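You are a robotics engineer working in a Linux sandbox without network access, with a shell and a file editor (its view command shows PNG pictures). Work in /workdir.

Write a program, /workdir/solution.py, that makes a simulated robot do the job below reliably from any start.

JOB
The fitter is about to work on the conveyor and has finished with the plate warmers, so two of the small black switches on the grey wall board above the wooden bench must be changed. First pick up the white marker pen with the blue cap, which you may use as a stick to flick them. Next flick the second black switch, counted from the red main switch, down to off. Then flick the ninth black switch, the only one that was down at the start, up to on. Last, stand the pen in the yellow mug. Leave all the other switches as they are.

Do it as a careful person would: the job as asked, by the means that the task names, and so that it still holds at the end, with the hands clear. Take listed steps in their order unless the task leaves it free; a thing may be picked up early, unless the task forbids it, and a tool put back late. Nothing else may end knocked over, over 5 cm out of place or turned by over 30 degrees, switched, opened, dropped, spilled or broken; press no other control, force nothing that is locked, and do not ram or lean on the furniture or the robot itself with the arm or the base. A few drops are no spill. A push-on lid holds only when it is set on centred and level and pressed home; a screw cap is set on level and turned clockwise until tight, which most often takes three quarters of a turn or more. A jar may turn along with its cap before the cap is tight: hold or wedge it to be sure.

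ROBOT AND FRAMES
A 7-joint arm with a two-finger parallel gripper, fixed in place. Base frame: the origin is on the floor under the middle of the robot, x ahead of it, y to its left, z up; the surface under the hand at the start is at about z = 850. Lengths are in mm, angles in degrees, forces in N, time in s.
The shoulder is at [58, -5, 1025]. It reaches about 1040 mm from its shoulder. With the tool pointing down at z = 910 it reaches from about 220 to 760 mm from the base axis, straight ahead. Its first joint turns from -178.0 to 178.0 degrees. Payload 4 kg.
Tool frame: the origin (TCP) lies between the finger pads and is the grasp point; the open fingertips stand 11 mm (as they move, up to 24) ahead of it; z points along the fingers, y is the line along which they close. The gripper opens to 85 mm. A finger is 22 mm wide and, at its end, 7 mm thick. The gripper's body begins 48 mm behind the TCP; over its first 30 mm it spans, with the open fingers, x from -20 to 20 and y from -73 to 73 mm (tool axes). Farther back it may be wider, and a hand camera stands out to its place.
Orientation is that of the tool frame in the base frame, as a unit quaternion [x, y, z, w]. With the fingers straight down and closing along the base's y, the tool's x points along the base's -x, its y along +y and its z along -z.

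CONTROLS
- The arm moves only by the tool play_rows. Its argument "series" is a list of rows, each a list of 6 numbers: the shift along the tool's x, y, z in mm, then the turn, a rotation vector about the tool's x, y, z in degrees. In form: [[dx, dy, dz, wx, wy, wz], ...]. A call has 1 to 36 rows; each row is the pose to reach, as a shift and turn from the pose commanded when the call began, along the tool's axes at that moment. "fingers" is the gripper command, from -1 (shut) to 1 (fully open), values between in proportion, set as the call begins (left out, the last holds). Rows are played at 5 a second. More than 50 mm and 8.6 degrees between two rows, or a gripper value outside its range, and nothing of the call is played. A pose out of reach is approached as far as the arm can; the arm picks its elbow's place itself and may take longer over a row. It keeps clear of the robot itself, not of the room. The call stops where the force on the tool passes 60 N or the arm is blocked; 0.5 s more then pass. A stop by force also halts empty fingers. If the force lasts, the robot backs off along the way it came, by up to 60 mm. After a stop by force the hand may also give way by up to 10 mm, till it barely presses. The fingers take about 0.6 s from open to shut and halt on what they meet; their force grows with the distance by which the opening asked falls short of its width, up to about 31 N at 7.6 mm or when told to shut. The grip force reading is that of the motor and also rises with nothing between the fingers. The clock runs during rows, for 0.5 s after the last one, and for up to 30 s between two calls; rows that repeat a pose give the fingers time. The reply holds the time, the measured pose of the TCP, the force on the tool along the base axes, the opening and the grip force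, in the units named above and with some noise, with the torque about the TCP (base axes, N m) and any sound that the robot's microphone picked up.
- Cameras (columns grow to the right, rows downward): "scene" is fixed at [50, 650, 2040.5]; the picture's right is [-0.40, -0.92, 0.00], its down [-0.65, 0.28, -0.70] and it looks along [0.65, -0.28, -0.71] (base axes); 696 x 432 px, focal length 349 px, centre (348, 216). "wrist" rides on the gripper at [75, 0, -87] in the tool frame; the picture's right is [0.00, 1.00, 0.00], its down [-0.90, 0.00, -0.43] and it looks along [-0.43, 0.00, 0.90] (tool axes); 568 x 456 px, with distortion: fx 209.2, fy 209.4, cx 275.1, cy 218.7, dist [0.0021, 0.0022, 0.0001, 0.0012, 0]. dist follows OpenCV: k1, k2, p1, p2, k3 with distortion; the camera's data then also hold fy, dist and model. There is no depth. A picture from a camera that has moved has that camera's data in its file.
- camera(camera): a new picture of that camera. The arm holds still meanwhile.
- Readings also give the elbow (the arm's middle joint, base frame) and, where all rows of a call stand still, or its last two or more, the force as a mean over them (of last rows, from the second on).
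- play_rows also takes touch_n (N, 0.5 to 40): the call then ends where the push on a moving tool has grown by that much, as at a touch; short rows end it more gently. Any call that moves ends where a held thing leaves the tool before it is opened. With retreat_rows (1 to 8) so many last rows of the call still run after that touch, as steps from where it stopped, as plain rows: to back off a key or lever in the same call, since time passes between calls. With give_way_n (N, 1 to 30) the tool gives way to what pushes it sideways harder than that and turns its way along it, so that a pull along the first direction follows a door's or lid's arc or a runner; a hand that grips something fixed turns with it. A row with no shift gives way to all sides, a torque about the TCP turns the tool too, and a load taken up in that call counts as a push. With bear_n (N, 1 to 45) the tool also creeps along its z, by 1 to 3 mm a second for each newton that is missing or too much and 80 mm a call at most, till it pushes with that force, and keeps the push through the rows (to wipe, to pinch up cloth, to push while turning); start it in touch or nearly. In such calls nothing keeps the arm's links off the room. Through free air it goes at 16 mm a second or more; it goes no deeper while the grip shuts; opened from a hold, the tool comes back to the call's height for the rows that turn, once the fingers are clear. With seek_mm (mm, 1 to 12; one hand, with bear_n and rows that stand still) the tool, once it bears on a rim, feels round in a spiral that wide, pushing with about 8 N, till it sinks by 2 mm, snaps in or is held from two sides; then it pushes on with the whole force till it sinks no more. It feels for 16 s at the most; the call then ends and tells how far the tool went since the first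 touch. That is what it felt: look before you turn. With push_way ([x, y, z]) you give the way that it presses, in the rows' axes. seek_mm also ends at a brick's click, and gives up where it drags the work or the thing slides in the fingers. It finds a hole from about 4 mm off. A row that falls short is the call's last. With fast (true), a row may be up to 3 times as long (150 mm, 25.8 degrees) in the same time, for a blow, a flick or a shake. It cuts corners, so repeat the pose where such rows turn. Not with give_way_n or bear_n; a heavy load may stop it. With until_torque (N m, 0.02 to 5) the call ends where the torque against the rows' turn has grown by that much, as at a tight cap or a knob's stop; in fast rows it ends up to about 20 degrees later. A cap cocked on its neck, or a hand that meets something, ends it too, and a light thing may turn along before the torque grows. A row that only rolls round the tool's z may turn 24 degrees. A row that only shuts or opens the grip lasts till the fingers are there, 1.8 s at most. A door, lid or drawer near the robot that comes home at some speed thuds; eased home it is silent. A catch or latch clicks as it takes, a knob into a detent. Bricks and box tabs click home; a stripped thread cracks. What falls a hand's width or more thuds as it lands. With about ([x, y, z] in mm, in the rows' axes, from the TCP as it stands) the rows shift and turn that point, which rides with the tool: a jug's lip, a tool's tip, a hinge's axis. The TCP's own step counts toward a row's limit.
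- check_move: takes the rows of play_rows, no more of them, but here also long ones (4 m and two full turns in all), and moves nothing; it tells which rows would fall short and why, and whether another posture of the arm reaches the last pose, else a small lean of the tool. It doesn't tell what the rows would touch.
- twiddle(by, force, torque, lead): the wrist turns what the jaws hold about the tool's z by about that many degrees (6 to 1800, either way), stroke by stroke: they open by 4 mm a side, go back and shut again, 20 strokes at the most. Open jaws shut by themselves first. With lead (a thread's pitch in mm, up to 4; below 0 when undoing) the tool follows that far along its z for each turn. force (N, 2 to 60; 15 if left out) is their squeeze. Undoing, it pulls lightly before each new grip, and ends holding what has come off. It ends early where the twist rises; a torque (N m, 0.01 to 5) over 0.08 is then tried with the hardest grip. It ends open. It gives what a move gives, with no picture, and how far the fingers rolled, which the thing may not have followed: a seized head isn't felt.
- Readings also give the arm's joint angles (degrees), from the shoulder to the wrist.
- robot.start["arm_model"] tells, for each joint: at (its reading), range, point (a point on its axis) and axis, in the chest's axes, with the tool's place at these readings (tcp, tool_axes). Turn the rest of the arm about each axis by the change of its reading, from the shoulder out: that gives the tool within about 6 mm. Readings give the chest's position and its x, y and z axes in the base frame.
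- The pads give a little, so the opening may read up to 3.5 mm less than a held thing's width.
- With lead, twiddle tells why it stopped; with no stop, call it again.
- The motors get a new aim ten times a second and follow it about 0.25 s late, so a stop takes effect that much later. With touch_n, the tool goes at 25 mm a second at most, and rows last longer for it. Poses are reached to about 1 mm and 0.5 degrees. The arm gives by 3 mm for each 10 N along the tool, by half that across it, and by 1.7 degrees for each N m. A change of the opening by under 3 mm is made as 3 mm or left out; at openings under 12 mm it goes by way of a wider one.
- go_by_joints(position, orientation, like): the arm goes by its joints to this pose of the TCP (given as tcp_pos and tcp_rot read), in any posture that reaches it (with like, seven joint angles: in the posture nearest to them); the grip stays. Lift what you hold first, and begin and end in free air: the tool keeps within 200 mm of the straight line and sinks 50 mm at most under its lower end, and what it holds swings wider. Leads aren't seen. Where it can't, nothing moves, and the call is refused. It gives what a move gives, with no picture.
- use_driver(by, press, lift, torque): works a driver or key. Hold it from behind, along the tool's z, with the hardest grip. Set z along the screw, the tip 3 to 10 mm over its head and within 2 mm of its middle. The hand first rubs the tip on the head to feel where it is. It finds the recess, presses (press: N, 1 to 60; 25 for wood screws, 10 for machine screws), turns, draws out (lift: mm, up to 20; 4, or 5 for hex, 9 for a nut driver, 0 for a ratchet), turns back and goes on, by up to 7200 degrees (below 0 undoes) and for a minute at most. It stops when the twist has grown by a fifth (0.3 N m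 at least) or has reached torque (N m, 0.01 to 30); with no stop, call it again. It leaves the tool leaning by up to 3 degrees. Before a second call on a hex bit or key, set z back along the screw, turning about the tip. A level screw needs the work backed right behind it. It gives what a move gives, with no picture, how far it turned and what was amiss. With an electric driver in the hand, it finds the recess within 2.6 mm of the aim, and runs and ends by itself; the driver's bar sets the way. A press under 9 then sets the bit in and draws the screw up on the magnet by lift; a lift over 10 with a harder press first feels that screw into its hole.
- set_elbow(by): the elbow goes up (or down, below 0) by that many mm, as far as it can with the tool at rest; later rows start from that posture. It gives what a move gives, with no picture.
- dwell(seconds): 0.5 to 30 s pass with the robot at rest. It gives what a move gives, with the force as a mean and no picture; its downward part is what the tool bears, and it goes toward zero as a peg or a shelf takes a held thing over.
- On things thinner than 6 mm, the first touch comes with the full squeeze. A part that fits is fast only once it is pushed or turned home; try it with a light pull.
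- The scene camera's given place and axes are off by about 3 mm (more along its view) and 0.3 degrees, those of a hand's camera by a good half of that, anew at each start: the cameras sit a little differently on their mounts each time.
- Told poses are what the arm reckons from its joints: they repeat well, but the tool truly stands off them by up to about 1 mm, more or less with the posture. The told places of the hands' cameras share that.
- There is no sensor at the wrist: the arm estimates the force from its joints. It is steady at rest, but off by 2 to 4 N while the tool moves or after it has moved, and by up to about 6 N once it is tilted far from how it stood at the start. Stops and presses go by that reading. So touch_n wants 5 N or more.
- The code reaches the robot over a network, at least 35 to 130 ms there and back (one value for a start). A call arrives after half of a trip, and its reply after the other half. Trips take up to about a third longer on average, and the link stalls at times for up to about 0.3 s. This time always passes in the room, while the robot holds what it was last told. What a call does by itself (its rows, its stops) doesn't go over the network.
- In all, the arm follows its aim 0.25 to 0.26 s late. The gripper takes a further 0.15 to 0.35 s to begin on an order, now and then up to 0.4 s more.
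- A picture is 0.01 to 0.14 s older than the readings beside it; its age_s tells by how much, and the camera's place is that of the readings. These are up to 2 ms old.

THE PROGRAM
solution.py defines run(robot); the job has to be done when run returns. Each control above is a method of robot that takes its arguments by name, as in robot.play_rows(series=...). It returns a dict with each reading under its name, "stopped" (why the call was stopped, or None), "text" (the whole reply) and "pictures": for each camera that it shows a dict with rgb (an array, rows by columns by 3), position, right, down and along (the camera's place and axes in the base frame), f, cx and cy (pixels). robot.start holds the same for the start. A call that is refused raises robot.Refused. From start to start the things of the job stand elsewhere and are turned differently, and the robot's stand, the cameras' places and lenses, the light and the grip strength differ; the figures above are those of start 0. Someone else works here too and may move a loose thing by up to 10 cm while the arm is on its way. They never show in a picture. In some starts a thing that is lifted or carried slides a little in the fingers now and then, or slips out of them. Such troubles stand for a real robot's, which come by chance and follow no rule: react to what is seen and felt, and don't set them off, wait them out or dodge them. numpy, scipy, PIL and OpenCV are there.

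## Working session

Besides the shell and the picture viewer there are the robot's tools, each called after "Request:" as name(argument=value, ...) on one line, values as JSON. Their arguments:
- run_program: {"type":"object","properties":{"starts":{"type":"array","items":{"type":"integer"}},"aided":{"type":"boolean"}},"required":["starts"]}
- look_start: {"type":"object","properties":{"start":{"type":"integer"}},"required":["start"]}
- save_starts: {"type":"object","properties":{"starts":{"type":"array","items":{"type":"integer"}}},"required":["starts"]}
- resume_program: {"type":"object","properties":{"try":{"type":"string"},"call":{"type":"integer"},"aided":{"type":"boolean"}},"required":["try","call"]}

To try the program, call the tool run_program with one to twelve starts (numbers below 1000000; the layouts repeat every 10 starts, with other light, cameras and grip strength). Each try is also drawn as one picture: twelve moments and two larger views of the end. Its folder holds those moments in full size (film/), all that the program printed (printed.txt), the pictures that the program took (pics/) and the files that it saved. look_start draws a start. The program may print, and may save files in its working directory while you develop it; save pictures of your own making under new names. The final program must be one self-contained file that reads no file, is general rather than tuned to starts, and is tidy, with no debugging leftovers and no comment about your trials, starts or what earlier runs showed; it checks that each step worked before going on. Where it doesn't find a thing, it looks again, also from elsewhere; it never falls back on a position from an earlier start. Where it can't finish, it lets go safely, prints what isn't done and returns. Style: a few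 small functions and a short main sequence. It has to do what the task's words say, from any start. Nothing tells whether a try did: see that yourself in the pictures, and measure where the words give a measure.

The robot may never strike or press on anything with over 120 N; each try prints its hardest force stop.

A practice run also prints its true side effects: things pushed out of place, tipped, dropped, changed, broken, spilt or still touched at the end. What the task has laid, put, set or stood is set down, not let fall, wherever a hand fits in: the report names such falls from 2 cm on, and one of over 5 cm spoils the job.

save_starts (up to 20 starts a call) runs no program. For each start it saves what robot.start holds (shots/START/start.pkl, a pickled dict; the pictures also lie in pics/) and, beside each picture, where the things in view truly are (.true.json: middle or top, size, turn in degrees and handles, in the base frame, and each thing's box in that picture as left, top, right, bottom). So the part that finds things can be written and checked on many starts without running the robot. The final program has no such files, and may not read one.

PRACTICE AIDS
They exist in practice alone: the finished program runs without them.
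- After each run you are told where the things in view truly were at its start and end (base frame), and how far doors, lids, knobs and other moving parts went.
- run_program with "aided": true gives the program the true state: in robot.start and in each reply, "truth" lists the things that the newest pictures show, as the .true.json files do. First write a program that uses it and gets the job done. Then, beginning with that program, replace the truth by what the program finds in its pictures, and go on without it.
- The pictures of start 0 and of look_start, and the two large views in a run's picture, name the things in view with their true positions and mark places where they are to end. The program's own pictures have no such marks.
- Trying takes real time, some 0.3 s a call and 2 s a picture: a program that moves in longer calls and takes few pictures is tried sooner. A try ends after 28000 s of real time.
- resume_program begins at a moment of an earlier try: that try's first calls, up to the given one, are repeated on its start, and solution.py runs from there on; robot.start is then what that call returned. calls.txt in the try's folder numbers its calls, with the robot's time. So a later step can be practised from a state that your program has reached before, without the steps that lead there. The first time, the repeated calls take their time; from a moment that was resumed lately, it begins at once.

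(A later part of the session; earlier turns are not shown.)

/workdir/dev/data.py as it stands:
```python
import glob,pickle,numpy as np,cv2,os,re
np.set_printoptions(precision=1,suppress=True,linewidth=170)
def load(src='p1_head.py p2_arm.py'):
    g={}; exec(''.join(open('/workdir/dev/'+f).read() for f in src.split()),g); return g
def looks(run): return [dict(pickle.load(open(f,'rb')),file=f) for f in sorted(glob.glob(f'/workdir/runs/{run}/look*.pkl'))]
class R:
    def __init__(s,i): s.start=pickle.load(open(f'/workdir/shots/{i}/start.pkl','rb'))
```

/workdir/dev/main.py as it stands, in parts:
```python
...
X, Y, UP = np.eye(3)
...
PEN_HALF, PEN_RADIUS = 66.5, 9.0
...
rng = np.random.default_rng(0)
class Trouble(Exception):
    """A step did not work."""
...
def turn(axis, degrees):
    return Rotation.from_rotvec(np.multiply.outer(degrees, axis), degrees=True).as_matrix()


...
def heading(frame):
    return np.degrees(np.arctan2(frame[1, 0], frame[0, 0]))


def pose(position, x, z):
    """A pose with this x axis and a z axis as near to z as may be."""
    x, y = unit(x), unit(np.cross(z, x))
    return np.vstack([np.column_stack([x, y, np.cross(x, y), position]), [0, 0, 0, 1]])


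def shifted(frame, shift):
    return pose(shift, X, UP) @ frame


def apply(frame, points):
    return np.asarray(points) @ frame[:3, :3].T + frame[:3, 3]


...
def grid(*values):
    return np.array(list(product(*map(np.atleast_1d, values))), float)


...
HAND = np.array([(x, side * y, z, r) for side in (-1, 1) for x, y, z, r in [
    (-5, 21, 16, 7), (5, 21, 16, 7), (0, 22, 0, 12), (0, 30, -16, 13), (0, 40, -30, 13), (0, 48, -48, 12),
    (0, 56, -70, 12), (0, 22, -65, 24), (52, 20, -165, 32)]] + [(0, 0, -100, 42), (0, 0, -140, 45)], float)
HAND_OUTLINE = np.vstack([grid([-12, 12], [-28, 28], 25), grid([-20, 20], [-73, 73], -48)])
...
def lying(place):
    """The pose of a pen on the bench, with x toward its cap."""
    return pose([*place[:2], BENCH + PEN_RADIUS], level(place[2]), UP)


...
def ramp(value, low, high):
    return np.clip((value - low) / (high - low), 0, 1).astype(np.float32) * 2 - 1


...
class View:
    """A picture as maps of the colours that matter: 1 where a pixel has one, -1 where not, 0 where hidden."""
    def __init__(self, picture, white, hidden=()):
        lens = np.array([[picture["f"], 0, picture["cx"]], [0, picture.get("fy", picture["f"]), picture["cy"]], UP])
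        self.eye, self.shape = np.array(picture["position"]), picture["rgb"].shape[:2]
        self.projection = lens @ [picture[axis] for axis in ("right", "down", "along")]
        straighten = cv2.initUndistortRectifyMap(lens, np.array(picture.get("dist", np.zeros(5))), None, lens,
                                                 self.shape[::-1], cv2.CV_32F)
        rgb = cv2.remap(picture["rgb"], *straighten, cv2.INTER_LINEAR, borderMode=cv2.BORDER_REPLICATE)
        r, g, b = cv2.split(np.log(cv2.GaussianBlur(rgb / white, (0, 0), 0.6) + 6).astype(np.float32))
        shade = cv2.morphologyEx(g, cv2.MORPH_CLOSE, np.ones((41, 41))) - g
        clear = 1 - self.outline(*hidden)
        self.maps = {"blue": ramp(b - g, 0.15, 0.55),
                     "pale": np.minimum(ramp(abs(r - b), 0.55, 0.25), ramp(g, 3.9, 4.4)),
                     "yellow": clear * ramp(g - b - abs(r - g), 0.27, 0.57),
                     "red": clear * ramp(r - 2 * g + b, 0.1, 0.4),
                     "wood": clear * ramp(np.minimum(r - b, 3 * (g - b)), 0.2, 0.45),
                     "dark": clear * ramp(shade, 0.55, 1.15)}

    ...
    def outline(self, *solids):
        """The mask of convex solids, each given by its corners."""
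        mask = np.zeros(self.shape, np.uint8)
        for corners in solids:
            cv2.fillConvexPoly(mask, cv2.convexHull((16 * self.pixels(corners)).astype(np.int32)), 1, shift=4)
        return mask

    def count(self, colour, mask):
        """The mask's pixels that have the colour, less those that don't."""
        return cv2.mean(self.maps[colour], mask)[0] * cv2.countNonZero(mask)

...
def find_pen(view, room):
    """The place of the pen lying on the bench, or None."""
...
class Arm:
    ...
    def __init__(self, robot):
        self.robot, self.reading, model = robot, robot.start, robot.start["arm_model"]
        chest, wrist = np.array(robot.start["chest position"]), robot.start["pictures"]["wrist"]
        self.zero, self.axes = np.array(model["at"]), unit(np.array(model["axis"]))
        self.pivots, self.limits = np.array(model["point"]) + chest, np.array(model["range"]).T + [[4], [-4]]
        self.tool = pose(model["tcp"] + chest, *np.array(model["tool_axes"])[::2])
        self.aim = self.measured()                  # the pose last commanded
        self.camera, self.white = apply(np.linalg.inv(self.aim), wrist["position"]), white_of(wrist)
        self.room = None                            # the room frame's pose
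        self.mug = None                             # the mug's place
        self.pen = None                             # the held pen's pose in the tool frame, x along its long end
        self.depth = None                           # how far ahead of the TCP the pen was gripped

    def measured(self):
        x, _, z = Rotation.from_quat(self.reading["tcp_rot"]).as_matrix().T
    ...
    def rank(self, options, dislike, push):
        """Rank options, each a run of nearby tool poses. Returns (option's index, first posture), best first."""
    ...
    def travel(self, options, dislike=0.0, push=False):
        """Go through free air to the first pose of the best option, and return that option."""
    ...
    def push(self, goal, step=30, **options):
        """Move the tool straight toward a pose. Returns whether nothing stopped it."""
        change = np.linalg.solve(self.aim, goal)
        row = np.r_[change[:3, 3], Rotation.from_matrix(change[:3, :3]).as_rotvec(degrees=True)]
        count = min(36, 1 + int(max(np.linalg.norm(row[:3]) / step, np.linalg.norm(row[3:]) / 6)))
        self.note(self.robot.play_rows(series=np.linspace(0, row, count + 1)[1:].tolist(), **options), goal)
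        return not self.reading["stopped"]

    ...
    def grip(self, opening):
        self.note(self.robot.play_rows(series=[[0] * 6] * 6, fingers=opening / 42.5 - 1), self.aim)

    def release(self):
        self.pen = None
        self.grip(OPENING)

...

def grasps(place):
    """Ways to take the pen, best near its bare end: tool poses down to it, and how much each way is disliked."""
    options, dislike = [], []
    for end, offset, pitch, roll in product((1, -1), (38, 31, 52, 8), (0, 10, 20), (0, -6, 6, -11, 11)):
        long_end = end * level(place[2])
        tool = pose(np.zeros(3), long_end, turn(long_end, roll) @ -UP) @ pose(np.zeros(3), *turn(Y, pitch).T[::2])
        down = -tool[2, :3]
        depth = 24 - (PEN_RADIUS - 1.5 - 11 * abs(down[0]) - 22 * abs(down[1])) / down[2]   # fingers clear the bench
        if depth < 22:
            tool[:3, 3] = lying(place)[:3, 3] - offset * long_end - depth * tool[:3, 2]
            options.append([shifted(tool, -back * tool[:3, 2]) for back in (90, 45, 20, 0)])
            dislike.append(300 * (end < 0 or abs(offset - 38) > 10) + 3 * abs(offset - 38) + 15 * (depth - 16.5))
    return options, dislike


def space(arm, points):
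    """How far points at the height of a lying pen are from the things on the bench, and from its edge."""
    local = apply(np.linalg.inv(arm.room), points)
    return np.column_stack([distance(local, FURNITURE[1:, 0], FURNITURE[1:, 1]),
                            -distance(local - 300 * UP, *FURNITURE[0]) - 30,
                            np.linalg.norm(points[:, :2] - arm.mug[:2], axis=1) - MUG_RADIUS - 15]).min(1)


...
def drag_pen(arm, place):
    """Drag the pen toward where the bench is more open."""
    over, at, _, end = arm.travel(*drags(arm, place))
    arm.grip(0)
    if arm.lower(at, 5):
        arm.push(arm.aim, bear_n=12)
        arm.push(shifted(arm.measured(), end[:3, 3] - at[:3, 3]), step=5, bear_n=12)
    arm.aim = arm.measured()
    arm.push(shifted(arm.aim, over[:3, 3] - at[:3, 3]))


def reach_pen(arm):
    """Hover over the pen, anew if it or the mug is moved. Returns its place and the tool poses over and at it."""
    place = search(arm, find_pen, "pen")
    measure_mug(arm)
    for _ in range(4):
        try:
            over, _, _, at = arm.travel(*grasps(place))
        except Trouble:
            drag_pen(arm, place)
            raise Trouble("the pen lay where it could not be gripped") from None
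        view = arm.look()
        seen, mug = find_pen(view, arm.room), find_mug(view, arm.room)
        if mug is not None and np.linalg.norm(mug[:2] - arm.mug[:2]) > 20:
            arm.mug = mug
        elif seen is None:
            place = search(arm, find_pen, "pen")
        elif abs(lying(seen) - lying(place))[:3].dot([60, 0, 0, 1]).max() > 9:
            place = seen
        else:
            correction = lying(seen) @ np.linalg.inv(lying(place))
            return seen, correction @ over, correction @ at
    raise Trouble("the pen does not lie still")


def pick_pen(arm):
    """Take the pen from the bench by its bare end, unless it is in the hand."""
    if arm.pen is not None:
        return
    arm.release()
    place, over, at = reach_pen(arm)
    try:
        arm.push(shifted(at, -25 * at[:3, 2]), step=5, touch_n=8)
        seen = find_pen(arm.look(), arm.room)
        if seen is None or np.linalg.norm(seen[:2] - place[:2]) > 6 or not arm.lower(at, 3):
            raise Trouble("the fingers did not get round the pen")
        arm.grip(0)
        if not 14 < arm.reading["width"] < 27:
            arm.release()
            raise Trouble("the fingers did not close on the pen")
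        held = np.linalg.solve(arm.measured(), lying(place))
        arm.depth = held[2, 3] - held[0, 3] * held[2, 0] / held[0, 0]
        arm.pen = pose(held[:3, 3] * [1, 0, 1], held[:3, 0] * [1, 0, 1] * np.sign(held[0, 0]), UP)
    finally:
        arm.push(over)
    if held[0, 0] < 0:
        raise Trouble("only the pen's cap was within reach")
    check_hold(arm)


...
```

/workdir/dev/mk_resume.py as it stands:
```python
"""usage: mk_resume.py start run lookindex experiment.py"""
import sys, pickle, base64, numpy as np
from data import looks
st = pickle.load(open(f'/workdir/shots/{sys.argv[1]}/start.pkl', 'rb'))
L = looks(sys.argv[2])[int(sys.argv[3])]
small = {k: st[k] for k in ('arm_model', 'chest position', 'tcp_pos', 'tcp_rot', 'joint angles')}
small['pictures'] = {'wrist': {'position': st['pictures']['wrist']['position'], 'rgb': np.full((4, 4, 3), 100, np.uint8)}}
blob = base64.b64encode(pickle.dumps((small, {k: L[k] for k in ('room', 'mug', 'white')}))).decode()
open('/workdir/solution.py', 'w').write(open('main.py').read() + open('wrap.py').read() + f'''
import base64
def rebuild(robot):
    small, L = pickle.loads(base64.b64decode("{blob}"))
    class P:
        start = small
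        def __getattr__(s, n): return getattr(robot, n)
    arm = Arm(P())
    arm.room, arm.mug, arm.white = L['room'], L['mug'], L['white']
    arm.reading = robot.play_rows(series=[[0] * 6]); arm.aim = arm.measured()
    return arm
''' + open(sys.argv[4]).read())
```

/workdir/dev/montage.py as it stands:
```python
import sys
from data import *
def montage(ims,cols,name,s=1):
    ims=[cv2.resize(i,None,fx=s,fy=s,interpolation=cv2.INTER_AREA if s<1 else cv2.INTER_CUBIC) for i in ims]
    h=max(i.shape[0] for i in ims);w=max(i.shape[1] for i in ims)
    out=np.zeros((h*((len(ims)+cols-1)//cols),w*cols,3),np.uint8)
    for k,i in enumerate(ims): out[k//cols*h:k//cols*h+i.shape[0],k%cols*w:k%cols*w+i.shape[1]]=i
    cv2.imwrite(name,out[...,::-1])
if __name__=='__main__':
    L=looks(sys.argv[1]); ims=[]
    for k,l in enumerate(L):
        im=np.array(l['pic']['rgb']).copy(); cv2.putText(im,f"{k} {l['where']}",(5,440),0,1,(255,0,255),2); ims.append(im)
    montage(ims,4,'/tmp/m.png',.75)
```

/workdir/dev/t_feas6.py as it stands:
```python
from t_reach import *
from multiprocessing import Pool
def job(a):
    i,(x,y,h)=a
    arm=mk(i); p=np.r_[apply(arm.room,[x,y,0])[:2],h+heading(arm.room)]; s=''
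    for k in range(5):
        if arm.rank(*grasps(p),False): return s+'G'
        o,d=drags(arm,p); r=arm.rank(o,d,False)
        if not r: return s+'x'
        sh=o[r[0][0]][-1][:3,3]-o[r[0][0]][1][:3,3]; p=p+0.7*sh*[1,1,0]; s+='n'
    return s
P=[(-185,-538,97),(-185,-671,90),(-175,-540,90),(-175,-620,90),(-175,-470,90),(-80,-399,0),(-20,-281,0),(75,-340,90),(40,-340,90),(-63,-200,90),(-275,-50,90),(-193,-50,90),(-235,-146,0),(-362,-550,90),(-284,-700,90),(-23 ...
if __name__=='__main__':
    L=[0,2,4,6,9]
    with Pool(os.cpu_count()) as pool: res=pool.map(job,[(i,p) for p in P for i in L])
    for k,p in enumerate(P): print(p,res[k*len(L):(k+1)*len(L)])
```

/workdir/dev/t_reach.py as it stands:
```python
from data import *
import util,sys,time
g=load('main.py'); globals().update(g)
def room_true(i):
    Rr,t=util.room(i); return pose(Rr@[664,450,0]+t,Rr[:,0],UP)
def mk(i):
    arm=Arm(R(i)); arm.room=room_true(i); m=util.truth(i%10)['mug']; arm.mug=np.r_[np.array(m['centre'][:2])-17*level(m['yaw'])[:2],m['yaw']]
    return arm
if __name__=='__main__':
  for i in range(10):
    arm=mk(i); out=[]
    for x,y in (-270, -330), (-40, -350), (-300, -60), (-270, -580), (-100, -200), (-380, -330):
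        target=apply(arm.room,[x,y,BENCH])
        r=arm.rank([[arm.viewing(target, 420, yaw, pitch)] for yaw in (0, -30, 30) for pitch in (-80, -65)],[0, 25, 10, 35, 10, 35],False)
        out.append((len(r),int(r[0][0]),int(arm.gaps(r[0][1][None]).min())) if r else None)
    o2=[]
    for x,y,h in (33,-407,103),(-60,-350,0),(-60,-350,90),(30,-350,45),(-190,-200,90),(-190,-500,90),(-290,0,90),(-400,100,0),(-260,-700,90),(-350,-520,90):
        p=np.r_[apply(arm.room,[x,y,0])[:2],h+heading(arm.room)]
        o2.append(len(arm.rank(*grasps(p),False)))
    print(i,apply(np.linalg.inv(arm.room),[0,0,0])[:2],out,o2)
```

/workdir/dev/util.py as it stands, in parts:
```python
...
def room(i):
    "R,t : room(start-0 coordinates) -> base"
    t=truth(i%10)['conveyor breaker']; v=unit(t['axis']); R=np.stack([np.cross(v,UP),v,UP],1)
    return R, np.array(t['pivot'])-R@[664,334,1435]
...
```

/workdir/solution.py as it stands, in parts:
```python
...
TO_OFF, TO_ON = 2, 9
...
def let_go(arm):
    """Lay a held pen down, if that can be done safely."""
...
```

View /tmp/o.png

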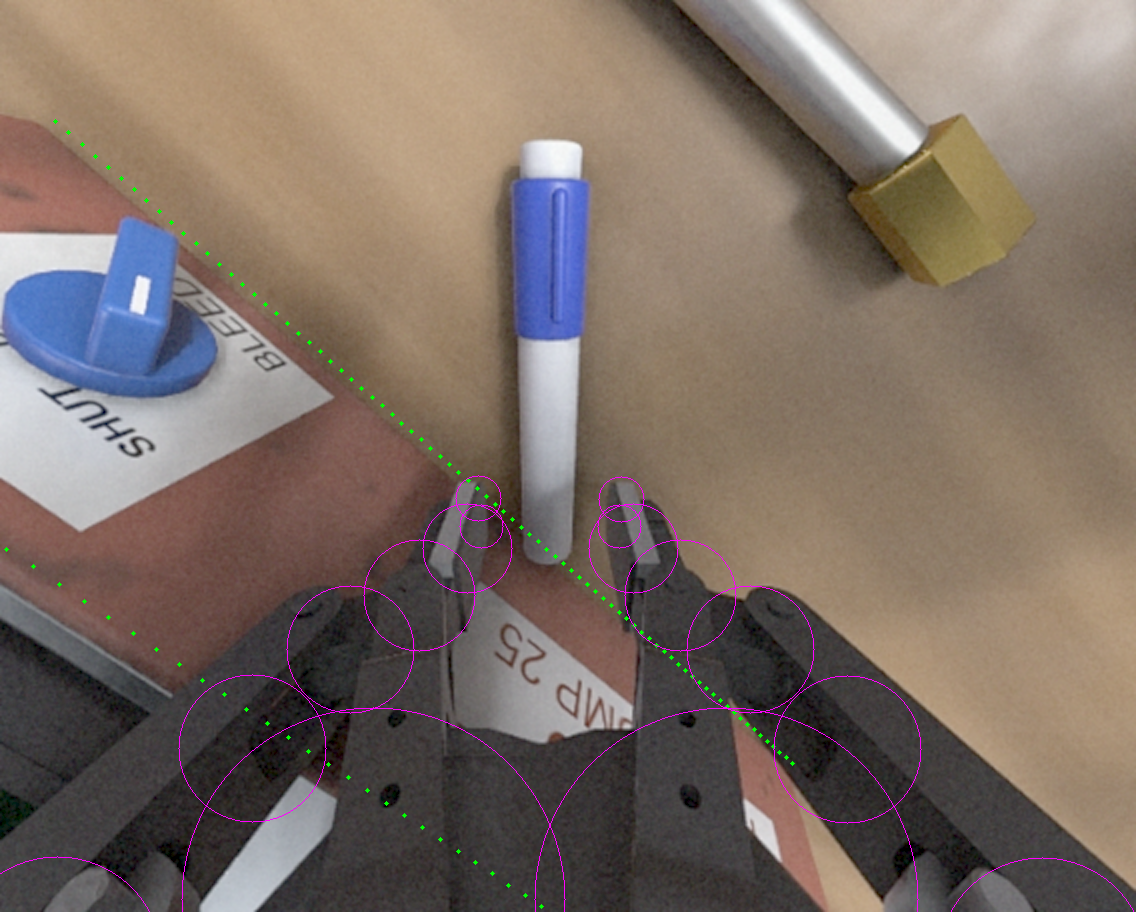

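```bash
cd /workdir/dev; python - <<'E'
s=open('main.py').read()
def rep(a,b):
    global s
    assert s.count(a)==1,a
    s=s.replace(a,b)
rep('''(0, 30, -16, 13), (0, 40, -30, 13), (0, 48, -48, 12),
    (0, 56, -70, 12),''','''(0, 30, -16, 14), (0, 40, -30, 17), (0, 48, -48, 18),
    (0, 56, -70, 18),''')
rep('''        self.depth = None                           # how far ahead of the TCP the pen was gripped
''','''        self.depth = None                           # how far ahead of the TCP the pen was gripped
        self.misses = 0                             # failed tries in a row to get the fingers round the pen
''')
rep('''def grasps(place):
    """Ways to take the pen, best near its bare end: tool poses down to it, and how much each way is disliked."""
''','''def grasps(place, misses):
    """Ways to take the pen, best near its bare end: tool poses down to it, and how much each way is disliked.

    The more tries have missed, the more chance has a say, so that the same way isn't taken again and again.
    """
''')
rep('''            dislike.append(300 * (end < 0 or abs(offset - 38) > 10) + 3 * abs(offset - 38) + 15 * (depth - 16.5))
    return options, dislike
''','''            dislike.append(300 * (end < 0 or abs(offset - 38) > 10) + 3 * abs(offset - 38) + 15 * (depth - 16.5))
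    return options, dislike + rng.uniform(0, 150 * misses ** 2, len(options))
''')
rep('arm.travel(*grasps(place))','arm.travel(*grasps(place, arm.misses))')
rep('''            raise Trouble("the fingers did not get round the pen")
        arm.grip(0)
''','''            arm.misses += 1
            raise Trouble("the fingers did not get round the pen")
        arm.misses = 0
        arm.grip(0)
''')
open('main.py','w').write(s)
E
sed -i 's/grasps(p)/grasps(p,0)/' t_feas6.py t_reach.py; cat t_all.py | head -40; sed -i 's/^P=\[/P=[(-222,-631,223),/; s/L=\[0,2,4,6,9\]/L=[0,4,6]/' t_feas6.py; OMP_NUM_THREADS=1 python t_feas6.py
```

```text
from data import *
import util,time
g=load('main.py'); globals().update({k:v for k,v in g.items() if not k.startswith('__') and k!='R'})
np.set_printoptions(precision=1,linewidth=200)
def room_true(i):
    Rr,t=util.room(i); return pose(Rr@[664,450,0]+t,Rr[:,0],UP)
def tr(l,name): return next((t for t in l['truth'] if t['name']==name),None)
def view(l,w):
    hid=[apply(l['tool'],HAND_OUTLINE)]
    if l['pen'] is not None: hid.append(apply(l['tool']@l['pen'],cylinder(X,-PEN_HALF-3,PEN_HALF+3,13)))
    return View(l['pic'],w,hid)
if __name__=='__main__':
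  for i in range(1,11):
    L=looks('007_start2' if i==2 else f'008_start{i}'); w=white_of(R(i).start['pictures']['wrist']); T=room_true(i); m=util.truth(i%10)['mug']; mug=np.r_[np.array(m['centre'][:2])-17*level(m['yaw'])[:2],m['yaw']]
    out=[]
    for k,l in enumerate(L):
        v=view(l,w)
        if l['where']=='fine_room':
            r=find_board(v,T); out.append(f"board {None if r is None else (apply(np.linalg.solve(T,r),BOARD_MIDDLE)-BOARD_MIDDLE)[:2]} red {v.share('red',apply(T,levers([0],True)[0])):.1f}")
        if l['where']=='survey_bench' or l['where']=='pick_pen' and l['pen'] is None:
            p=find_pen(v,T); t=tr(l,'marker pen'); out.append('p-' if p is None else f"p{np.hypot(*(p[:2]-t['centre'][:2])):.0f}")
        if l['where']=='survey_bench' or l['where']=='stand_pen' and L[k-1]['where']!='stand_pen':
            f=find_mug(v,T); out.append('m-' if f is None else f"m{np.hypot(*(f-mug)[:2]):.0f}/{(f[2]-mug[2]+180)%360-180:.0f}/{v.share('yellow',placed(f,MUG_BODY)):.2f}"); out.append('in' if pen_is_in_mug(v,mug) else 'out')
        elif l['where']=='stand_pen' and l['pen'] is not None:
            s=v.maps['yellow'][v.outline(placed(mug,MUG_BODY))>0]; out.append(f"at{s.sum()/abs(s).sum():.2f}")
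    print(i,*out)
(-222, -631, 223) ['G', 'G', 'G']
(-185, -538, 97) ['nG', 'nG', 'nG']
(-185, -671, 90) ['nnnG', 'nnnG', 'nnnG']
(-175, -540, 90) ['nG', 'nG', 'nG']
(-175, -620, 90) ['nnG', 'nnG', 'nnG']
(-175, -470, 90) ['nG', 'nG', 'nG']
(-80, -399, 0) ['nG', 'nG', 'nG']
(-20, -281, 0) ['x', 'x', 'x']
(75, -340, 90) ['x', 'x', 'x']
(40, -340, 90) ['x', 'x', 'x']
(-63, -200, 90) ['x', 'x', 'x']
(-275, -50, 90) ['nnnnn', 'nnnnn', 'nnnnn']
(-193, -50, 90) ['x', 'x', 'x']
(-235, -146, 0) ['x', 'x', 'x']
(-362, -550, 90) ['nG', 'nG', 'nG']
(-284, -700, 90) ['nG', 'nG', 'nG']
(-230, -700, 90) ['G', 'G', 'G']
(-120, -100, 90) ['x', 'x', 'x']
(-100, -250, 20) ['G', 'G', 'G']
```

```bash
cd /workdir/dev; cat > t_feas7.py <<'E'
from t_reach import *
from multiprocessing import Pool
import collections
def drags2(arm, place):
    options, dislike, pen = [], [], lying(place)
    for along, offset, length, lean, rake, side in product((pen[:3, 0], -pen[:3, 0]), (-45, 0, 45), (70, 140), (-30, -15, 0, 15, 30), (0,-25,25), (1, -1)):
        normal = turn(along, lean) @ UP; across=np.cross(along, normal)
        down = turn(across, rake) @ -normal
        at = pose(pen[:3, 3] + offset * along + (PEN_RADIUS+ (8 if rake else 0)) * normal - 24 * down, side * across, down)
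        free = space(arm, apply(pen, grid(range(-60, 61, 20), 0, 0)) + length * along)
        if free.min() > -5:
            options.append([shifted(at, shift) for shift in (-80 * down, 0 * UP, length / 2 * along, length * along)])
            dislike.append(offset + 2 * abs(lean)+abs(rake) - 8 * np.minimum(free, 90).mean())
    return options, dislike
def job(a):
    i,(x,y,h)=a; out=[]
    arm=mk(i)
    for f in drags,drags2:
        p=np.r_[apply(arm.room,[x,y,0])[:2],h+heading(arm.room)]; s=''
        for k in range(4):
            if arm.rank(*grasps(p,0),False): s+='G'; break
            o,d=f(arm,p); r=arm.rank(o,d,False) if o else []
            if not r: s+='x'; break
            sh=o[r[0][0]][-1][:3,3]-o[r[0][0]][1][:3,3]; p=p+0.7*sh*[1,1,0]; s+='n'
        out.append(s)
        if s[-1]=='G': break
    return out
if __name__=='__main__':
    r=np.random.default_rng(1); J=[]
    while len(J)<150:
        i=r.integers(10); q=np.array([r.uniform(-380,80),r.uniform(-720,-60),r.uniform(0,360)]); arm=mk(i)
        pts=apply(arm.room@lying(q),grid(range(-66,67,22),0,0))
        if space(arm,pts).min()>9: J.append((i,tuple(q.round())))
    with Pool(2) as pool: res=pool.map(job,J)
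    print(collections.Counter(' '.join(x) for x in res))
    print([(np.array(j[1]).astype(int).tolist(),' '.join(x)) for j,x in zip(J,res) if x[0][-1]!='G'])
E
time OMP_NUM_THREADS=1 python t_feas7.py
```

```text
Counter({'G': 125, 'x x': 13, 'nG': 5, 'nnG': 2, 'x nG': 2, 'x nnG': 1, 'nnnn nnnn': 1, 'nnnG': 1})
[([-110, -166, 262], 'x x'), ([-167, -136, 114], 'x x'), ([-121, -146, 71], 'x x'), ([30, -443, 95], 'x x'), ([-132, -134, 264], 'x nnG'), ([-121, -122, 310], 'x x'), ([-113, -183, 78], 'x x'), ([-178, -689, 88], 'nnnn nnnn'), ([-141, -111, 281], 'x x'), ([-122, -189, 235], 'x nG'), ([-125, -234, 247], 'x nG'), ([-164, -64, 252], 'x x'), ([-106, -64, 231], 'x x'), ([-105, -121, 109], 'x x'), ([27, -663, 93], 'x x'), ([-89, -106, 280], 'x x'), ([-77, -246, 278], 'x x')]
real	1m10.439s
user	2m1.001s
sys	0m3.012s
```

```bash
cd /workdir/dev; cat > e4.py <<'E'
def run(robot):
    arm = rebuild(robot)
    global drag_pen
    inner = drag_pen
    def drag_pen(arm, place):
        print('pen', apply(np.linalg.inv(arm.room), place * [1, 1, 0])[:2].round(), round(place[2] - heading(arm.room)))
        inner(arm, place)
    todo = [pick_pen, partial(flick, number=TO_OFF, up=False), partial(flick, number=TO_ON, up=True), stand_pen]
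    for _ in range(10):
        try:
            while todo:
                todo[0](arm); del todo[0]; print('step ok', arm.reading['t'])
            break
        except Trouble as t:
            print('trouble', t)
            let_go(arm)
E
python mk_resume.py 2016 021_start2016 8 e4.py; python -c "import ast;ast.parse(open('/workdir/solution.py').read())"
```

```text
(no output)
```

Request:
resume_program(try="021_start2016", call=43)

```text
start 2016: the program ran to its end; ended at 366 s after 180 calls; force stops 0; side effects: none; picture: runs/028_start2016/film.png
truly, at the start (base frame, mm): marker pen middle [515.0, -67.0, 859.0], turned 78.0 degrees; conveyor breaker middle [750.0, 284.0, 1443.0], turned to 60.0 degrees (shut 0.0, open 60.0); warmers breaker middle [750.0, -122.0, 1427.0], turned to -0.0 degrees (shut 0.0, open 60.0); mug middle [382.0, 234.0, 896.0], turned 127.0 degrees; standpipe middle [530.0, 295.0, 985.0], turned 0.0 degrees; cold tap middle [699.0, 185.0, 936.0], turned -90.0 degrees; test pump lever middle [680.0, -223.0, 1160.0], turned to -0.0 degrees (shut 0.0, open 30.0); standpipe middle [530.0, 370.0, 985.0], turned 0.0 degrees; water pump pliers middle [360.0, -149.0, 858.0], turned 85.0 degrees; hot tap middle [699.0, 295.0, 936.0], turned -90.0 degrees; cutlery breaker middle [750.0, 52.0, 1443.0], turned to 60.0 degrees (shut 0.0, open 60.0); glasswashers breaker middle [750.0, 110.0, 1443.0], turned to 60.0 degrees (shut 0.0, open 60.0); lift breaker middle [750.0, -6.0, 1443.0], turned to 60.0 degrees (shut 0.0, open 60.0); extractor breaker middle [750.0, 168.0, 1443.0], turned to 60.0 degrees (shut 0.0, open 60.0); potwash breaker middle [750.0, -64.0, 1443.0], turned to 60.0 degrees (shut 0.0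, open 60.0); standpipe middle [530.0, 445.0, 985.0], turned 0.0 degrees
truly, at the end (base frame, mm): marker pen middle [392.0, 236.0, 922.0], turned -99.0 degrees; conveyor breaker middle [750.0, 284.0, 1427.0], turned to -0.0 degrees (shut 0.0, open 60.0); warmers breaker middle [750.0, -122.0, 1443.0], turned to 60.0 degrees (shut 0.0, open 60.0); mug middle [382.0, 234.0, 896.0], turned 127.0 degrees; standpipe middle [530.0, 295.0, 985.0], turned 0.0 degrees; water pump pliers middle [360.0, -149.0, 858.0], turned 85.0 degrees; standpipe middle [530.0, 370.0, 985.0], turned 0.0 degrees; standpipe middle [530.0, 445.0, 985.0], turned 0.0 degrees; cold tap middle [699.0, 185.0, 936.0], turned -90.0 degrees
truly, parts that move: conveyor breaker turns from 0 (shut) to 60 (open) degrees: 60 at the start, -0 to 60 on the way, -0 at the end; warmers breaker turns from 0 (shut) to 60 (open) degrees: -0 at the start, -0 to 60 on the way, 60 at the end; test pump lever turns from 0 (shut) to 30 (open) degrees: -0 at the start, -0 to -0 on the way, -0 at the end; cutlery breaker turns from 0 (shut) to 60 (open) degrees: 60 at the start, 60 to 60 on the way, 60 at the end; glasswashers breaker turns from 0 (shut) to 60 (open) degrees: 60 at the start, 60 to 60 on the way, 60 at the end; lift breaker turns from 0 (shut) to 60 (open) degrees: 60 at the start, 60 to 60 on the way, 60 at the end; extractor breaker turns from 0 (shut) to 60 (open) degrees: 60 at the start, 60 to 60 on the way, 60 at the end; potwash breaker turns from 0 (shut) to 60 (open) degrees: 60 at the start, 60 to 60 on the way, 60 at the end
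pen [-186. -672.] 271
 lower -3.0 True
trouble the pen lay where it could not be gripped
pen [-201. -643.] 250
 lower -2.2 True
trouble the pen lay where it could not be gripped
 lower -2.5 True
trouble only the pen's cap was within reach
 lower 5.0 True
 lower -3.1 True
step ok 237.2
 stroke g36 err-0.8 21/26/0 20/26/4 20/26/7 20/27/10 19/27/14 16/30/13 12/31/13 9/32/13 -6/26/4
step ok 268.8
 stroke g36 err-1.6 -23/26/-2 -20/25/-4 -20/25/-11 -20/26/-18 -19/26/-22 -19/26/-25 -18/26/-28 4/28/-0
step ok 314.0
 hold t325 [37.0, 16.0] 0 -> [37.0, 20.0] 7
 lower -1.8 True
step ok 365.4
```

Request:
resume_program(try="020_start2016", call=42)

```text
start 2016: the program ran to its end; ended at 355 s after 181 calls; force stops 1, the hardest at 60 N; side effects: none; picture: runs/029_start2016/film.png
truly, at the start (base frame, mm): marker pen middle [515.0, -67.0, 859.0], turned 78.0 degrees; conveyor breaker middle [750.0, 284.0, 1443.0], turned to 60.0 degrees (shut 0.0, open 60.0); warmers breaker middle [750.0, -122.0, 1427.0], turned to -0.0 degrees (shut 0.0, open 60.0); mug middle [382.0, 234.0, 896.0], turned 127.0 degrees; standpipe middle [530.0, 295.0, 985.0], turned 0.0 degrees; cold tap middle [699.0, 185.0, 936.0], turned -90.0 degrees; test pump lever middle [680.0, -223.0, 1160.0], turned to -0.0 degrees (shut 0.0, open 30.0); standpipe middle [530.0, 370.0, 985.0], turned 0.0 degrees; water pump pliers middle [360.0, -149.0, 858.0], turned 85.0 degrees; hot tap middle [699.0, 295.0, 936.0], turned -90.0 degrees; cutlery breaker middle [750.0, 52.0, 1443.0], turned to 60.0 degrees (shut 0.0, open 60.0); glasswashers breaker middle [750.0, 110.0, 1443.0], turned to 60.0 degrees (shut 0.0, open 60.0); lift breaker middle [750.0, -6.0, 1443.0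], turned to 60.0 degrees (shut 0.0, open 60.0); extractor breaker middle [750.0, 168.0, 1443.0], turned to 60.0 degrees (shut 0.0, open 60.0); potwash breaker middle [750.0, -64.0, 1443.0], turned to 60.0 degrees (shut 0.0, open 60.0); standpipe middle [530.0, 445.0, 985.0], turned 0.0 degrees
truly, at the end (base frame, mm): marker pen middle [389.0, 235.0, 923.0], turned -78.0 degrees; conveyor breaker middle [750.0, 284.0, 1427.0], turned to -0.0 degrees (shut 0.0, open 60.0); warmers breaker middle [750.0, -122.0, 1443.0], turned to 60.0 degrees (shut 0.0, open 60.0); mug middle [382.0, 234.0, 896.0], turned 127.0 degrees; standpipe middle [530.0, 295.0, 985.0], turned 0.0 degrees; water pump pliers middle [360.0, -149.0, 858.0], turned 85.0 degrees; standpipe middle [530.0, 370.0, 985.0], turned 0.0 degrees; cold tap middle [699.0, 185.0, 936.0], turned -90.0 degrees; test pump lever middle [680.0, -223.0, 1160.0], turned to -0.0 degrees (shut 0.0, open 30.0); standpipe middle [530.0, 445.0, 985.0], turned 0.0 degrees; hot tap middle [699.0, 295.0, 936.0], turned -90.0 degrees
truly, parts that move: conveyor breaker turns from 0 (shut) to 60 (open) degrees: 60 at the start, -0 to 60 on the way, -0 at the end; warmers breaker turns from 0 (shut) to 60 (open) degrees: -0 at the start, -0 to 60 on the way, 60 at the end; test pump lever turns from 0 (shut) to 30 (open) degrees: -0 at the start, -0 to -0 on the way, -0 at the end; cutlery breaker turns from 0 (shut) to 60 (open) degrees: 60 at the start, 60 to 60 on the way, 60 at the end; glasswashers breaker turns from 0 (shut) to 60 (open) degrees: 60 at the start, 60 to 60 on the way, 60 at the end; lift breaker turns from 0 (shut) to 60 (open) degrees: 60 at the start, 60 to 60 on the way, 60 at the end; extractor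 breaker turns from 0 (shut) to 60 (open) degrees: 60 at the start, 60 to 60 on the way, 60 at the end; potwash breaker turns from 0 (shut) to 60 (open) degrees: 60 at the start, 60 to 60 on the way, 60 at the end
pen [-188. -537.] 96
 lower -2.6 True
 STOP 104.1 stopped in row 20: the force on the tool passed its limit at [557.4, -100.9, 879.4] [-0.4, 0.5, 1.3]
trouble the pen lay where it could not be gripped
pen [-178. -505.] 91
 lower -3.2 True
trouble the pen lay where it could not be gripped
trouble the fingers did not get round the pen
 lower -2.8 True
trouble only the pen's cap was within reach
 STOP 211.5 the held thing left the tool; the commanded pose is now the  [536.3, 56.1, 959.2] [1.3, -0.5, -0.1]
While laying the pen down: the pen slipped out of the fingers.
 lower -3.1 True
step ok 242.9
 follow failed 249.3
 stroke g35 err-0.1 23/25/3 23/26/8 22/27/10 21/27/14 20/28/15 18/30/15 15/31/16 8/29/13 -4/27/8
step ok 279.3
 stroke g36 err-1.2 -23/26/-1 -21/25/-3 -21/25/-12 -20/25/-18 -20/26/-20 -20/26/-26 -7/28/-16 6/31/-0
 hold t316 [38.0, 19.0] 1 -> [39.0, 22.0] 4
step ok 316.0
 lower 0.4 True
step ok 355.2
```

```bash
cd /workdir/dev; cp old/main_d.py ../solution.py; python - <<'E'
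from montage import *
g=load('main.py'); globals().update(g)
ims=[]
for k,l in enumerate(looks('029_start2016')[:13]):
    v=View(l['pic'],l['white'],[apply(l['tool'],HAND_OUTLINE)]); p=find_pen(v,l['room']) if l['pen'] is None else None
    print(k,l['where'],l['reading']['t'],None if p is None else (apply(np.linalg.inv(l['room']),p*[1,1,0])[:2],round(p[2]-heading(l['room']))), apply(np.linalg.inv(l['room']),l['tool'][:3,3]), l['reading']['stopped'] and l['reading']['stopped'][:30])
    if k in (0,2,4,6,7,8,10,11): im=np.array(l['pic']['rgb']).copy(); cv2.putText(im,f"{k} {l['where']}",(5,440),0,1,(255,0,255),2); ims.append(im)
montage(ims,4,'/tmp/m.png',.65)
E
```

```text
0 search 78.0 (array([-187.7, -536.6]), 96) [-401.4 -329.9 1164.9] None
1 look_into_mug 84.1 (array([-188.5, -537.6]), 96) [-436.8 -313.9 1109.7] None
2 search 116.0 (array([-177.8, -505. ]), 91) [-401.  -329.7 1164.4] None
3 look_into_mug 119.5 (array([-178.2, -505.6]), 92) [-436.9 -314.6 1109.5] None
4 search 151.4 (array([-177.2, -423.2]), 88) [-400.8 -329.8 1164.8] None
5 look_into_mug 155.1 (array([-177. , -423.8]), 88) [-436.7 -313.5 1109.7] None
6 reach_pen 167.2 None [-174.  -348.   962.5] None
7 pick_pen 171.0 None [-172.6 -371.   901.1] None
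8 search 183.5 (array([-177.2, -423.3]), 88) [-400.9 -330.1 1164.8] None
9 look_into_mug 187.1 (array([-177.7, -424.4]), 87) [-436.8 -313.9 1109.2] None
10 reach_pen 197.8 (array([-176. , -424.6]), 86) [-175.1 -366.5  966. ] None
11 pick_pen 201.8 (array([-175.5, -424.2]), 87) [-172.4 -379.1  901.8] None
12 search 222.1 (array([-232.4, -359.2]), 61) [-401.  -330.  1164.8] None
```

View /tmp/m.png

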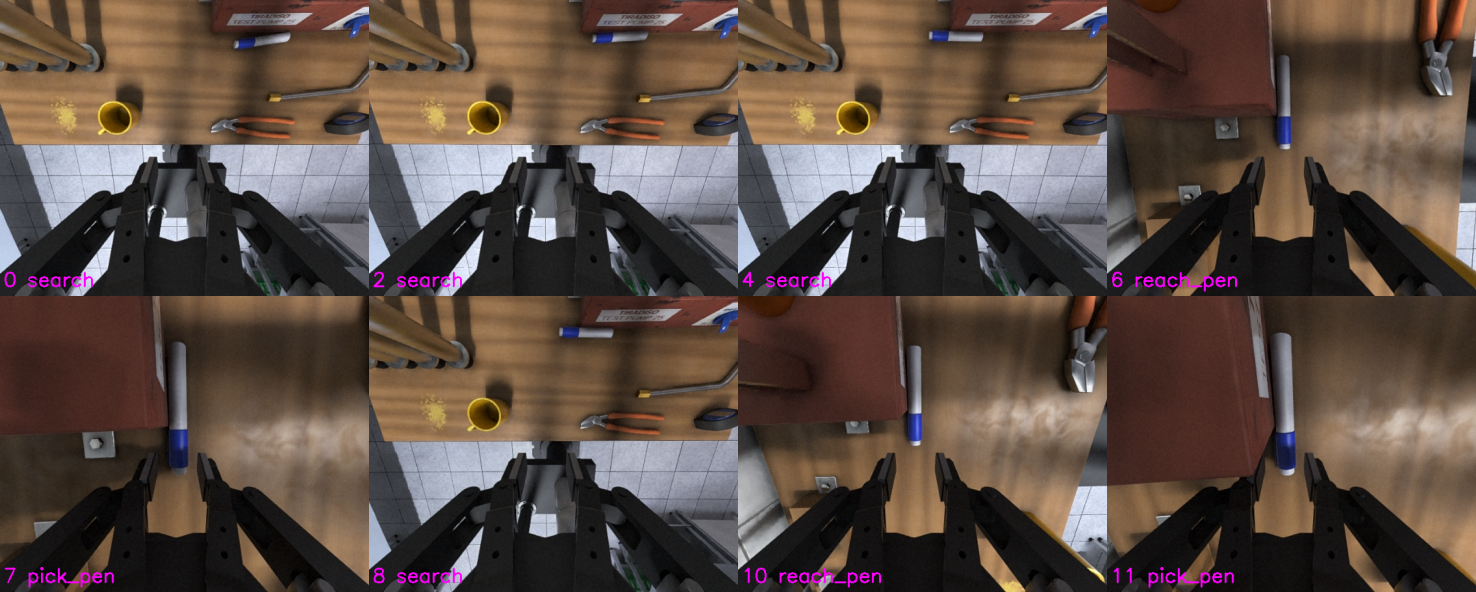

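```bash
cd /workdir/dev; python - <<'E'
s=open('main.py').read()
a=s.index("        arm.push(arm.aim, bear_n=12)"); b=s.index("    arm.push(shifted(arm.aim, over[:3, 3] - at[:3, 3]))")
s=s[:a]+'''        arm.push(shifted(arm.aim, -7 * UP))         # the arm's give makes this a light press
        arm.push(shifted(arm.aim, end[:3, 3] - at[:3, 3]), step=5, touch_n=20)
'''+s[b:]
open('main.py','w').write(s)
open('/tmp/alt.py','w').write(s.replace('ramp(g, 3.9, 4.4)','ramp(g, 3.6, 4.1)'))
E
cp /tmp/alt.py alt.py
cat > t_pale.py <<'E'
from data import *
from multiprocessing import Pool
A,B=load('main.py'),load('alt.py')
def job(f):
    l=pickle.load(open(f,'rb')); out=[]
    if l.get('room') is None or 'white' not in l or l['pen'] is not None: return None
    for g in A,B:
        v=g['View'](l['pic'],l['white'],[g['apply'](l['tool'],g['HAND_OUTLINE'])])
        if l['where'] in ('search','reach_pen','pick_pen'):
            p=g['find_pen'](v,l['room'])
            out.append(None if p is None else (p,np.divide(*g['pen_match'](v,g['lying'](p))[1])))
        elif l['where']=='look_into_mug' and l['mug'] is not None:
            m=v.outline(g['placed'](l['mug'],g['cylinder'](g['UP'],942,942,32)))>0
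            out.append((np.maximum(v.maps['blue'],v.maps['pale'])[m]>0).mean() if g['mug_is_at'](v,l['mug']) else -1)
        else: return None
    return f,l['where'],out
if __name__=='__main__':
    F=sorted(glob.glob('/workdir/runs/01[7-9]*/look*.pkl')+glob.glob('/workdir/runs/02[89]*/look*.pkl'))
    with Pool(2) as pool: res=[r for r in pool.map(job,F) if r]
    P=[r for r in res if r[1]!='look_into_mug']; both=[r for r in P if None not in r[2]]
    print(len(P),len(both),[(r[0][14:],[None if o is None else round(o[1],2) for o in r[2]]) for r in P if None in r[2]])
    print('share',np.percentile([[o[1] for o in r[2]] for r in both],[0,5,25,50],axis=0).T.round(2).tolist())
    print('diff',np.percentile([abs((r[2][0][0]-r[2][1][0]+180)%360-180) for r in both],[50,95,100],axis=0).T.tolist())
    M=np.array([r[2] for r in res if r[1]=='look_into_mug']); M=M[M[:,0]>=0]
    print('empty',M[M[:,0]<.08].max(0).round(3).tolist(),'full',M[M[:,0]>=.08].min(0).round(3).tolist(),len(M))
E
time OMP_NUM_THREADS=1 python t_pale.py
```

```text
96 94 [('029_start2016/look06.pkl', [None, np.float64(0.77)]), ('029_start2016/look07.pkl', [None, np.float64(0.73)])]
share [[0.65, 0.84, 0.92, 0.95], [0.83, 0.91, 0.94, 0.97]]
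diff [[0.06261829752634185, 0.6453602672147317, 1.3198607263876738], [0.05544718768095436, 0.522637348104628, 0.7646964536889982], [0.04634715618729501, 1.0902650778853313, 1.960344314013355]]
empty [0.0, 0.0] full [0.184, 0.195] 41
real	0m30.963s
user	0m58.764s
sys	0m0.746s
```

```bash
cd /workdir/dev; cp alt.py main.py; cat > e4.py <<'E'
def run(robot):
    arm = rebuild(robot)
    global drag_pen
    inner = drag_pen
    def drag_pen(arm, place):
        print('pen', apply(np.linalg.inv(arm.room), place * [1, 1, 0])[:2].round(), round(place[2] - heading(arm.room)))
        push = arm.push
        def logged(*a, **k):
            r = push(*a, **k); print('   ', apply(np.linalg.inv(arm.room), arm.reading['tcp_pos']).round(), arm.reading['contact_force'], r); return r
        arm.push = logged
        try: inner(arm, place)
        finally: del arm.push
    for _ in range(6):
        try:
            place, _, _ = reach_pen(arm); print('can grip', apply(np.linalg.inv(arm.room), place * [1, 1, 0])[:2].round(), round(place[2] - heading(arm.room)))
            break
        except Trouble as t:
            arm.release()
E
python mk_resume.py 2016 021_start2016 8 e4.py
```

```text
(no output)
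```

Request:
resume_program(try="020_start2016", call=42)

```text
start 2016: the program ran to its end; ended at 204 s after 72 calls; force stops 0; side effects: none; picture: runs/030_start2016/film.png
truly, at the start (base frame, mm): marker pen middle [515.0, -67.0, 859.0], turned 78.0 degrees; conveyor breaker middle [750.0, 284.0, 1443.0], turned to 60.0 degrees (shut 0.0, open 60.0); warmers breaker middle [750.0, -122.0, 1427.0], turned to -0.0 degrees (shut 0.0, open 60.0); mug middle [382.0, 234.0, 896.0], turned 127.0 degrees; standpipe middle [530.0, 295.0, 985.0], turned 0.0 degrees; cold tap middle [699.0, 185.0, 936.0], turned -90.0 degrees; test pump lever middle [680.0, -223.0, 1160.0], turned to -0.0 degrees (shut 0.0, open 30.0); standpipe middle [530.0, 370.0, 985.0], turned 0.0 degrees; water pump pliers middle [360.0, -149.0, 858.0], turned 85.0 degrees; hot tap middle [699.0, 295.0, 936.0], turned -90.0 degrees; cutlery breaker middle [750.0, 52.0, 1443.0], turned to 60.0 degrees (shut 0.0, open 60.0); glasswashers breaker middle [750.0, 110.0, 1443.0], turned to 60.0 degrees (shut 0.0, open 60.0); lift breaker middle [750.0, -6.0, 1443.0], turned to 60.0 degrees (shut 0.0, open 60.0); extractor breaker middle [750.0, 168.0, 1443.0], turned to 60.0 degrees (shut 0.0, open 60.0); potwash breaker middle [750.0, -64.0, 1443.0], turned to 60.0 degrees (shut 0.0, open 60.0); standpipe middle [530.0, 445.0, 985.0], turned 0.0 degrees
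truly, at the end (base frame, mm): marker pen middle [593.0, -8.0, 859.0], turned 78.0 degrees; conveyor breaker middle [750.0, 284.0, 1443.0], turned to 60.0 degrees (shut 0.0, open 60.0); warmers breaker middle [750.0, -122.0, 1427.0], turned to -0.0 degrees (shut 0.0, open 60.0); mug middle [382.0, 234.0, 896.0], turned 127.0 degrees; cold tap middle [699.0, 185.0, 936.0], turned -90.0 degrees; standpipe middle [530.0, 295.0, 985.0], turned 0.0 degrees; hot tap middle [699.0, 295.0, 936.0], turned -90.0 degrees; standpipe middle [530.0, 370.0, 985.0], turned 0.0 degrees; water pump pliers middle [360.0, -149.0, 858.0], turned 85.0 degrees; test pump lever middle [680.0, -223.0, 1160.0], turned to -0.0 degrees (shut 0.0, open 30.0); cold tap middle [699.0, 405.0, 936.0], turned -90.0 degrees; test pump bleed switch middle [589.0, -320.0, 900.0], turned to -0.0 degrees (shut 0.0, open 90.0); standpipe middle [530.0, 445.0, 985.0], turned 0.0 degrees
truly, parts that move: conveyor breaker turns from 0 (shut) to 60 (open) degrees: 60 at the start, 60 to 60 on the way, 60 at the end; warmers breaker turns from 0 (shut) to 60 (open) degrees: -0 at the start, -0 to -0 on the way, -0 at the end; test pump lever turns from 0 (shut) to 30 (open) degrees: -0 at the start, -0 to -0 on the way, -0 at the end; cutlery breaker turns from 0 (shut) to 60 (open) degrees: 60 at the start, 60 to 60 on the way, 60 at the end; glasswashers breaker turns from 0 (shut) to 60 (open) degrees: 60 at the start, 60 to 60 on the way, 60 at the end; lift breaker turns from 0 (shut) to 60 (open) degrees: 60 at the start, 60 to 60 on the way, 60 at the end; extractor breaker turns from 0 (shut) to 60 (open) degrees: 60 at the start, 60 to 60 on the way, 60 at the end; potwash breaker turns from 0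 (shut) to 60 (open) degrees: 60 at the start, 60 to 60 on the way, 60 at the end
pen [-188. -537.] 96
    [-239. -588.  957.] [-0.4, 1.2, 0.6] True
    [-201. -584.  885.] [-1.8, -0.1, 2.8] False
    [-203. -583.  887.] [-1.0, -0.9, -0.1] True
 lower -3.1 True
    [-201. -583.  885.] [-3.0, 0.0, 8.3] True
    [-218. -444.  880.] [-1.0, -0.1, 0.8] True
    [-258. -449.  949.] [0.0, 0.9, -0.8] True
pen [-182. -519.] 88
    [-240. -561.  957.] [-0.7, 1.3, 0.0] True
    [-202. -564.  885.] [-0.8, 0.0, 2.0] False
    [-203. -562.  887.] [-0.8, 0.0, 0.3] True
 lower -2.9 True
    [-203. -563.  885.] [-4.1, 0.2, 9.2] True
    [-201. -467.  885.] [-1.5, 1.1, 2.7] False
    [-241. -466.  954.] [0.8, 0.9, -0.8] True
pen [-179. -471.] 90
    [-236. -516.  957.] [-0.4, 1.6, 0.1] True
    [-198. -517.  885.] [-1.5, -0.5, 1.6] False
    [-199. -516.  887.] [-1.3, -0.2, 0.7] True
 lower -2.7 True
    [-198. -516.  885.] [-3.7, 0.1, 9.2] True
    [-199. -376.  880.] [0.0, 0.2, 0.9] True
    [-240. -377.  949.] [0.7, -0.5, -0.2] True
can grip [-171. -407.] 78
```

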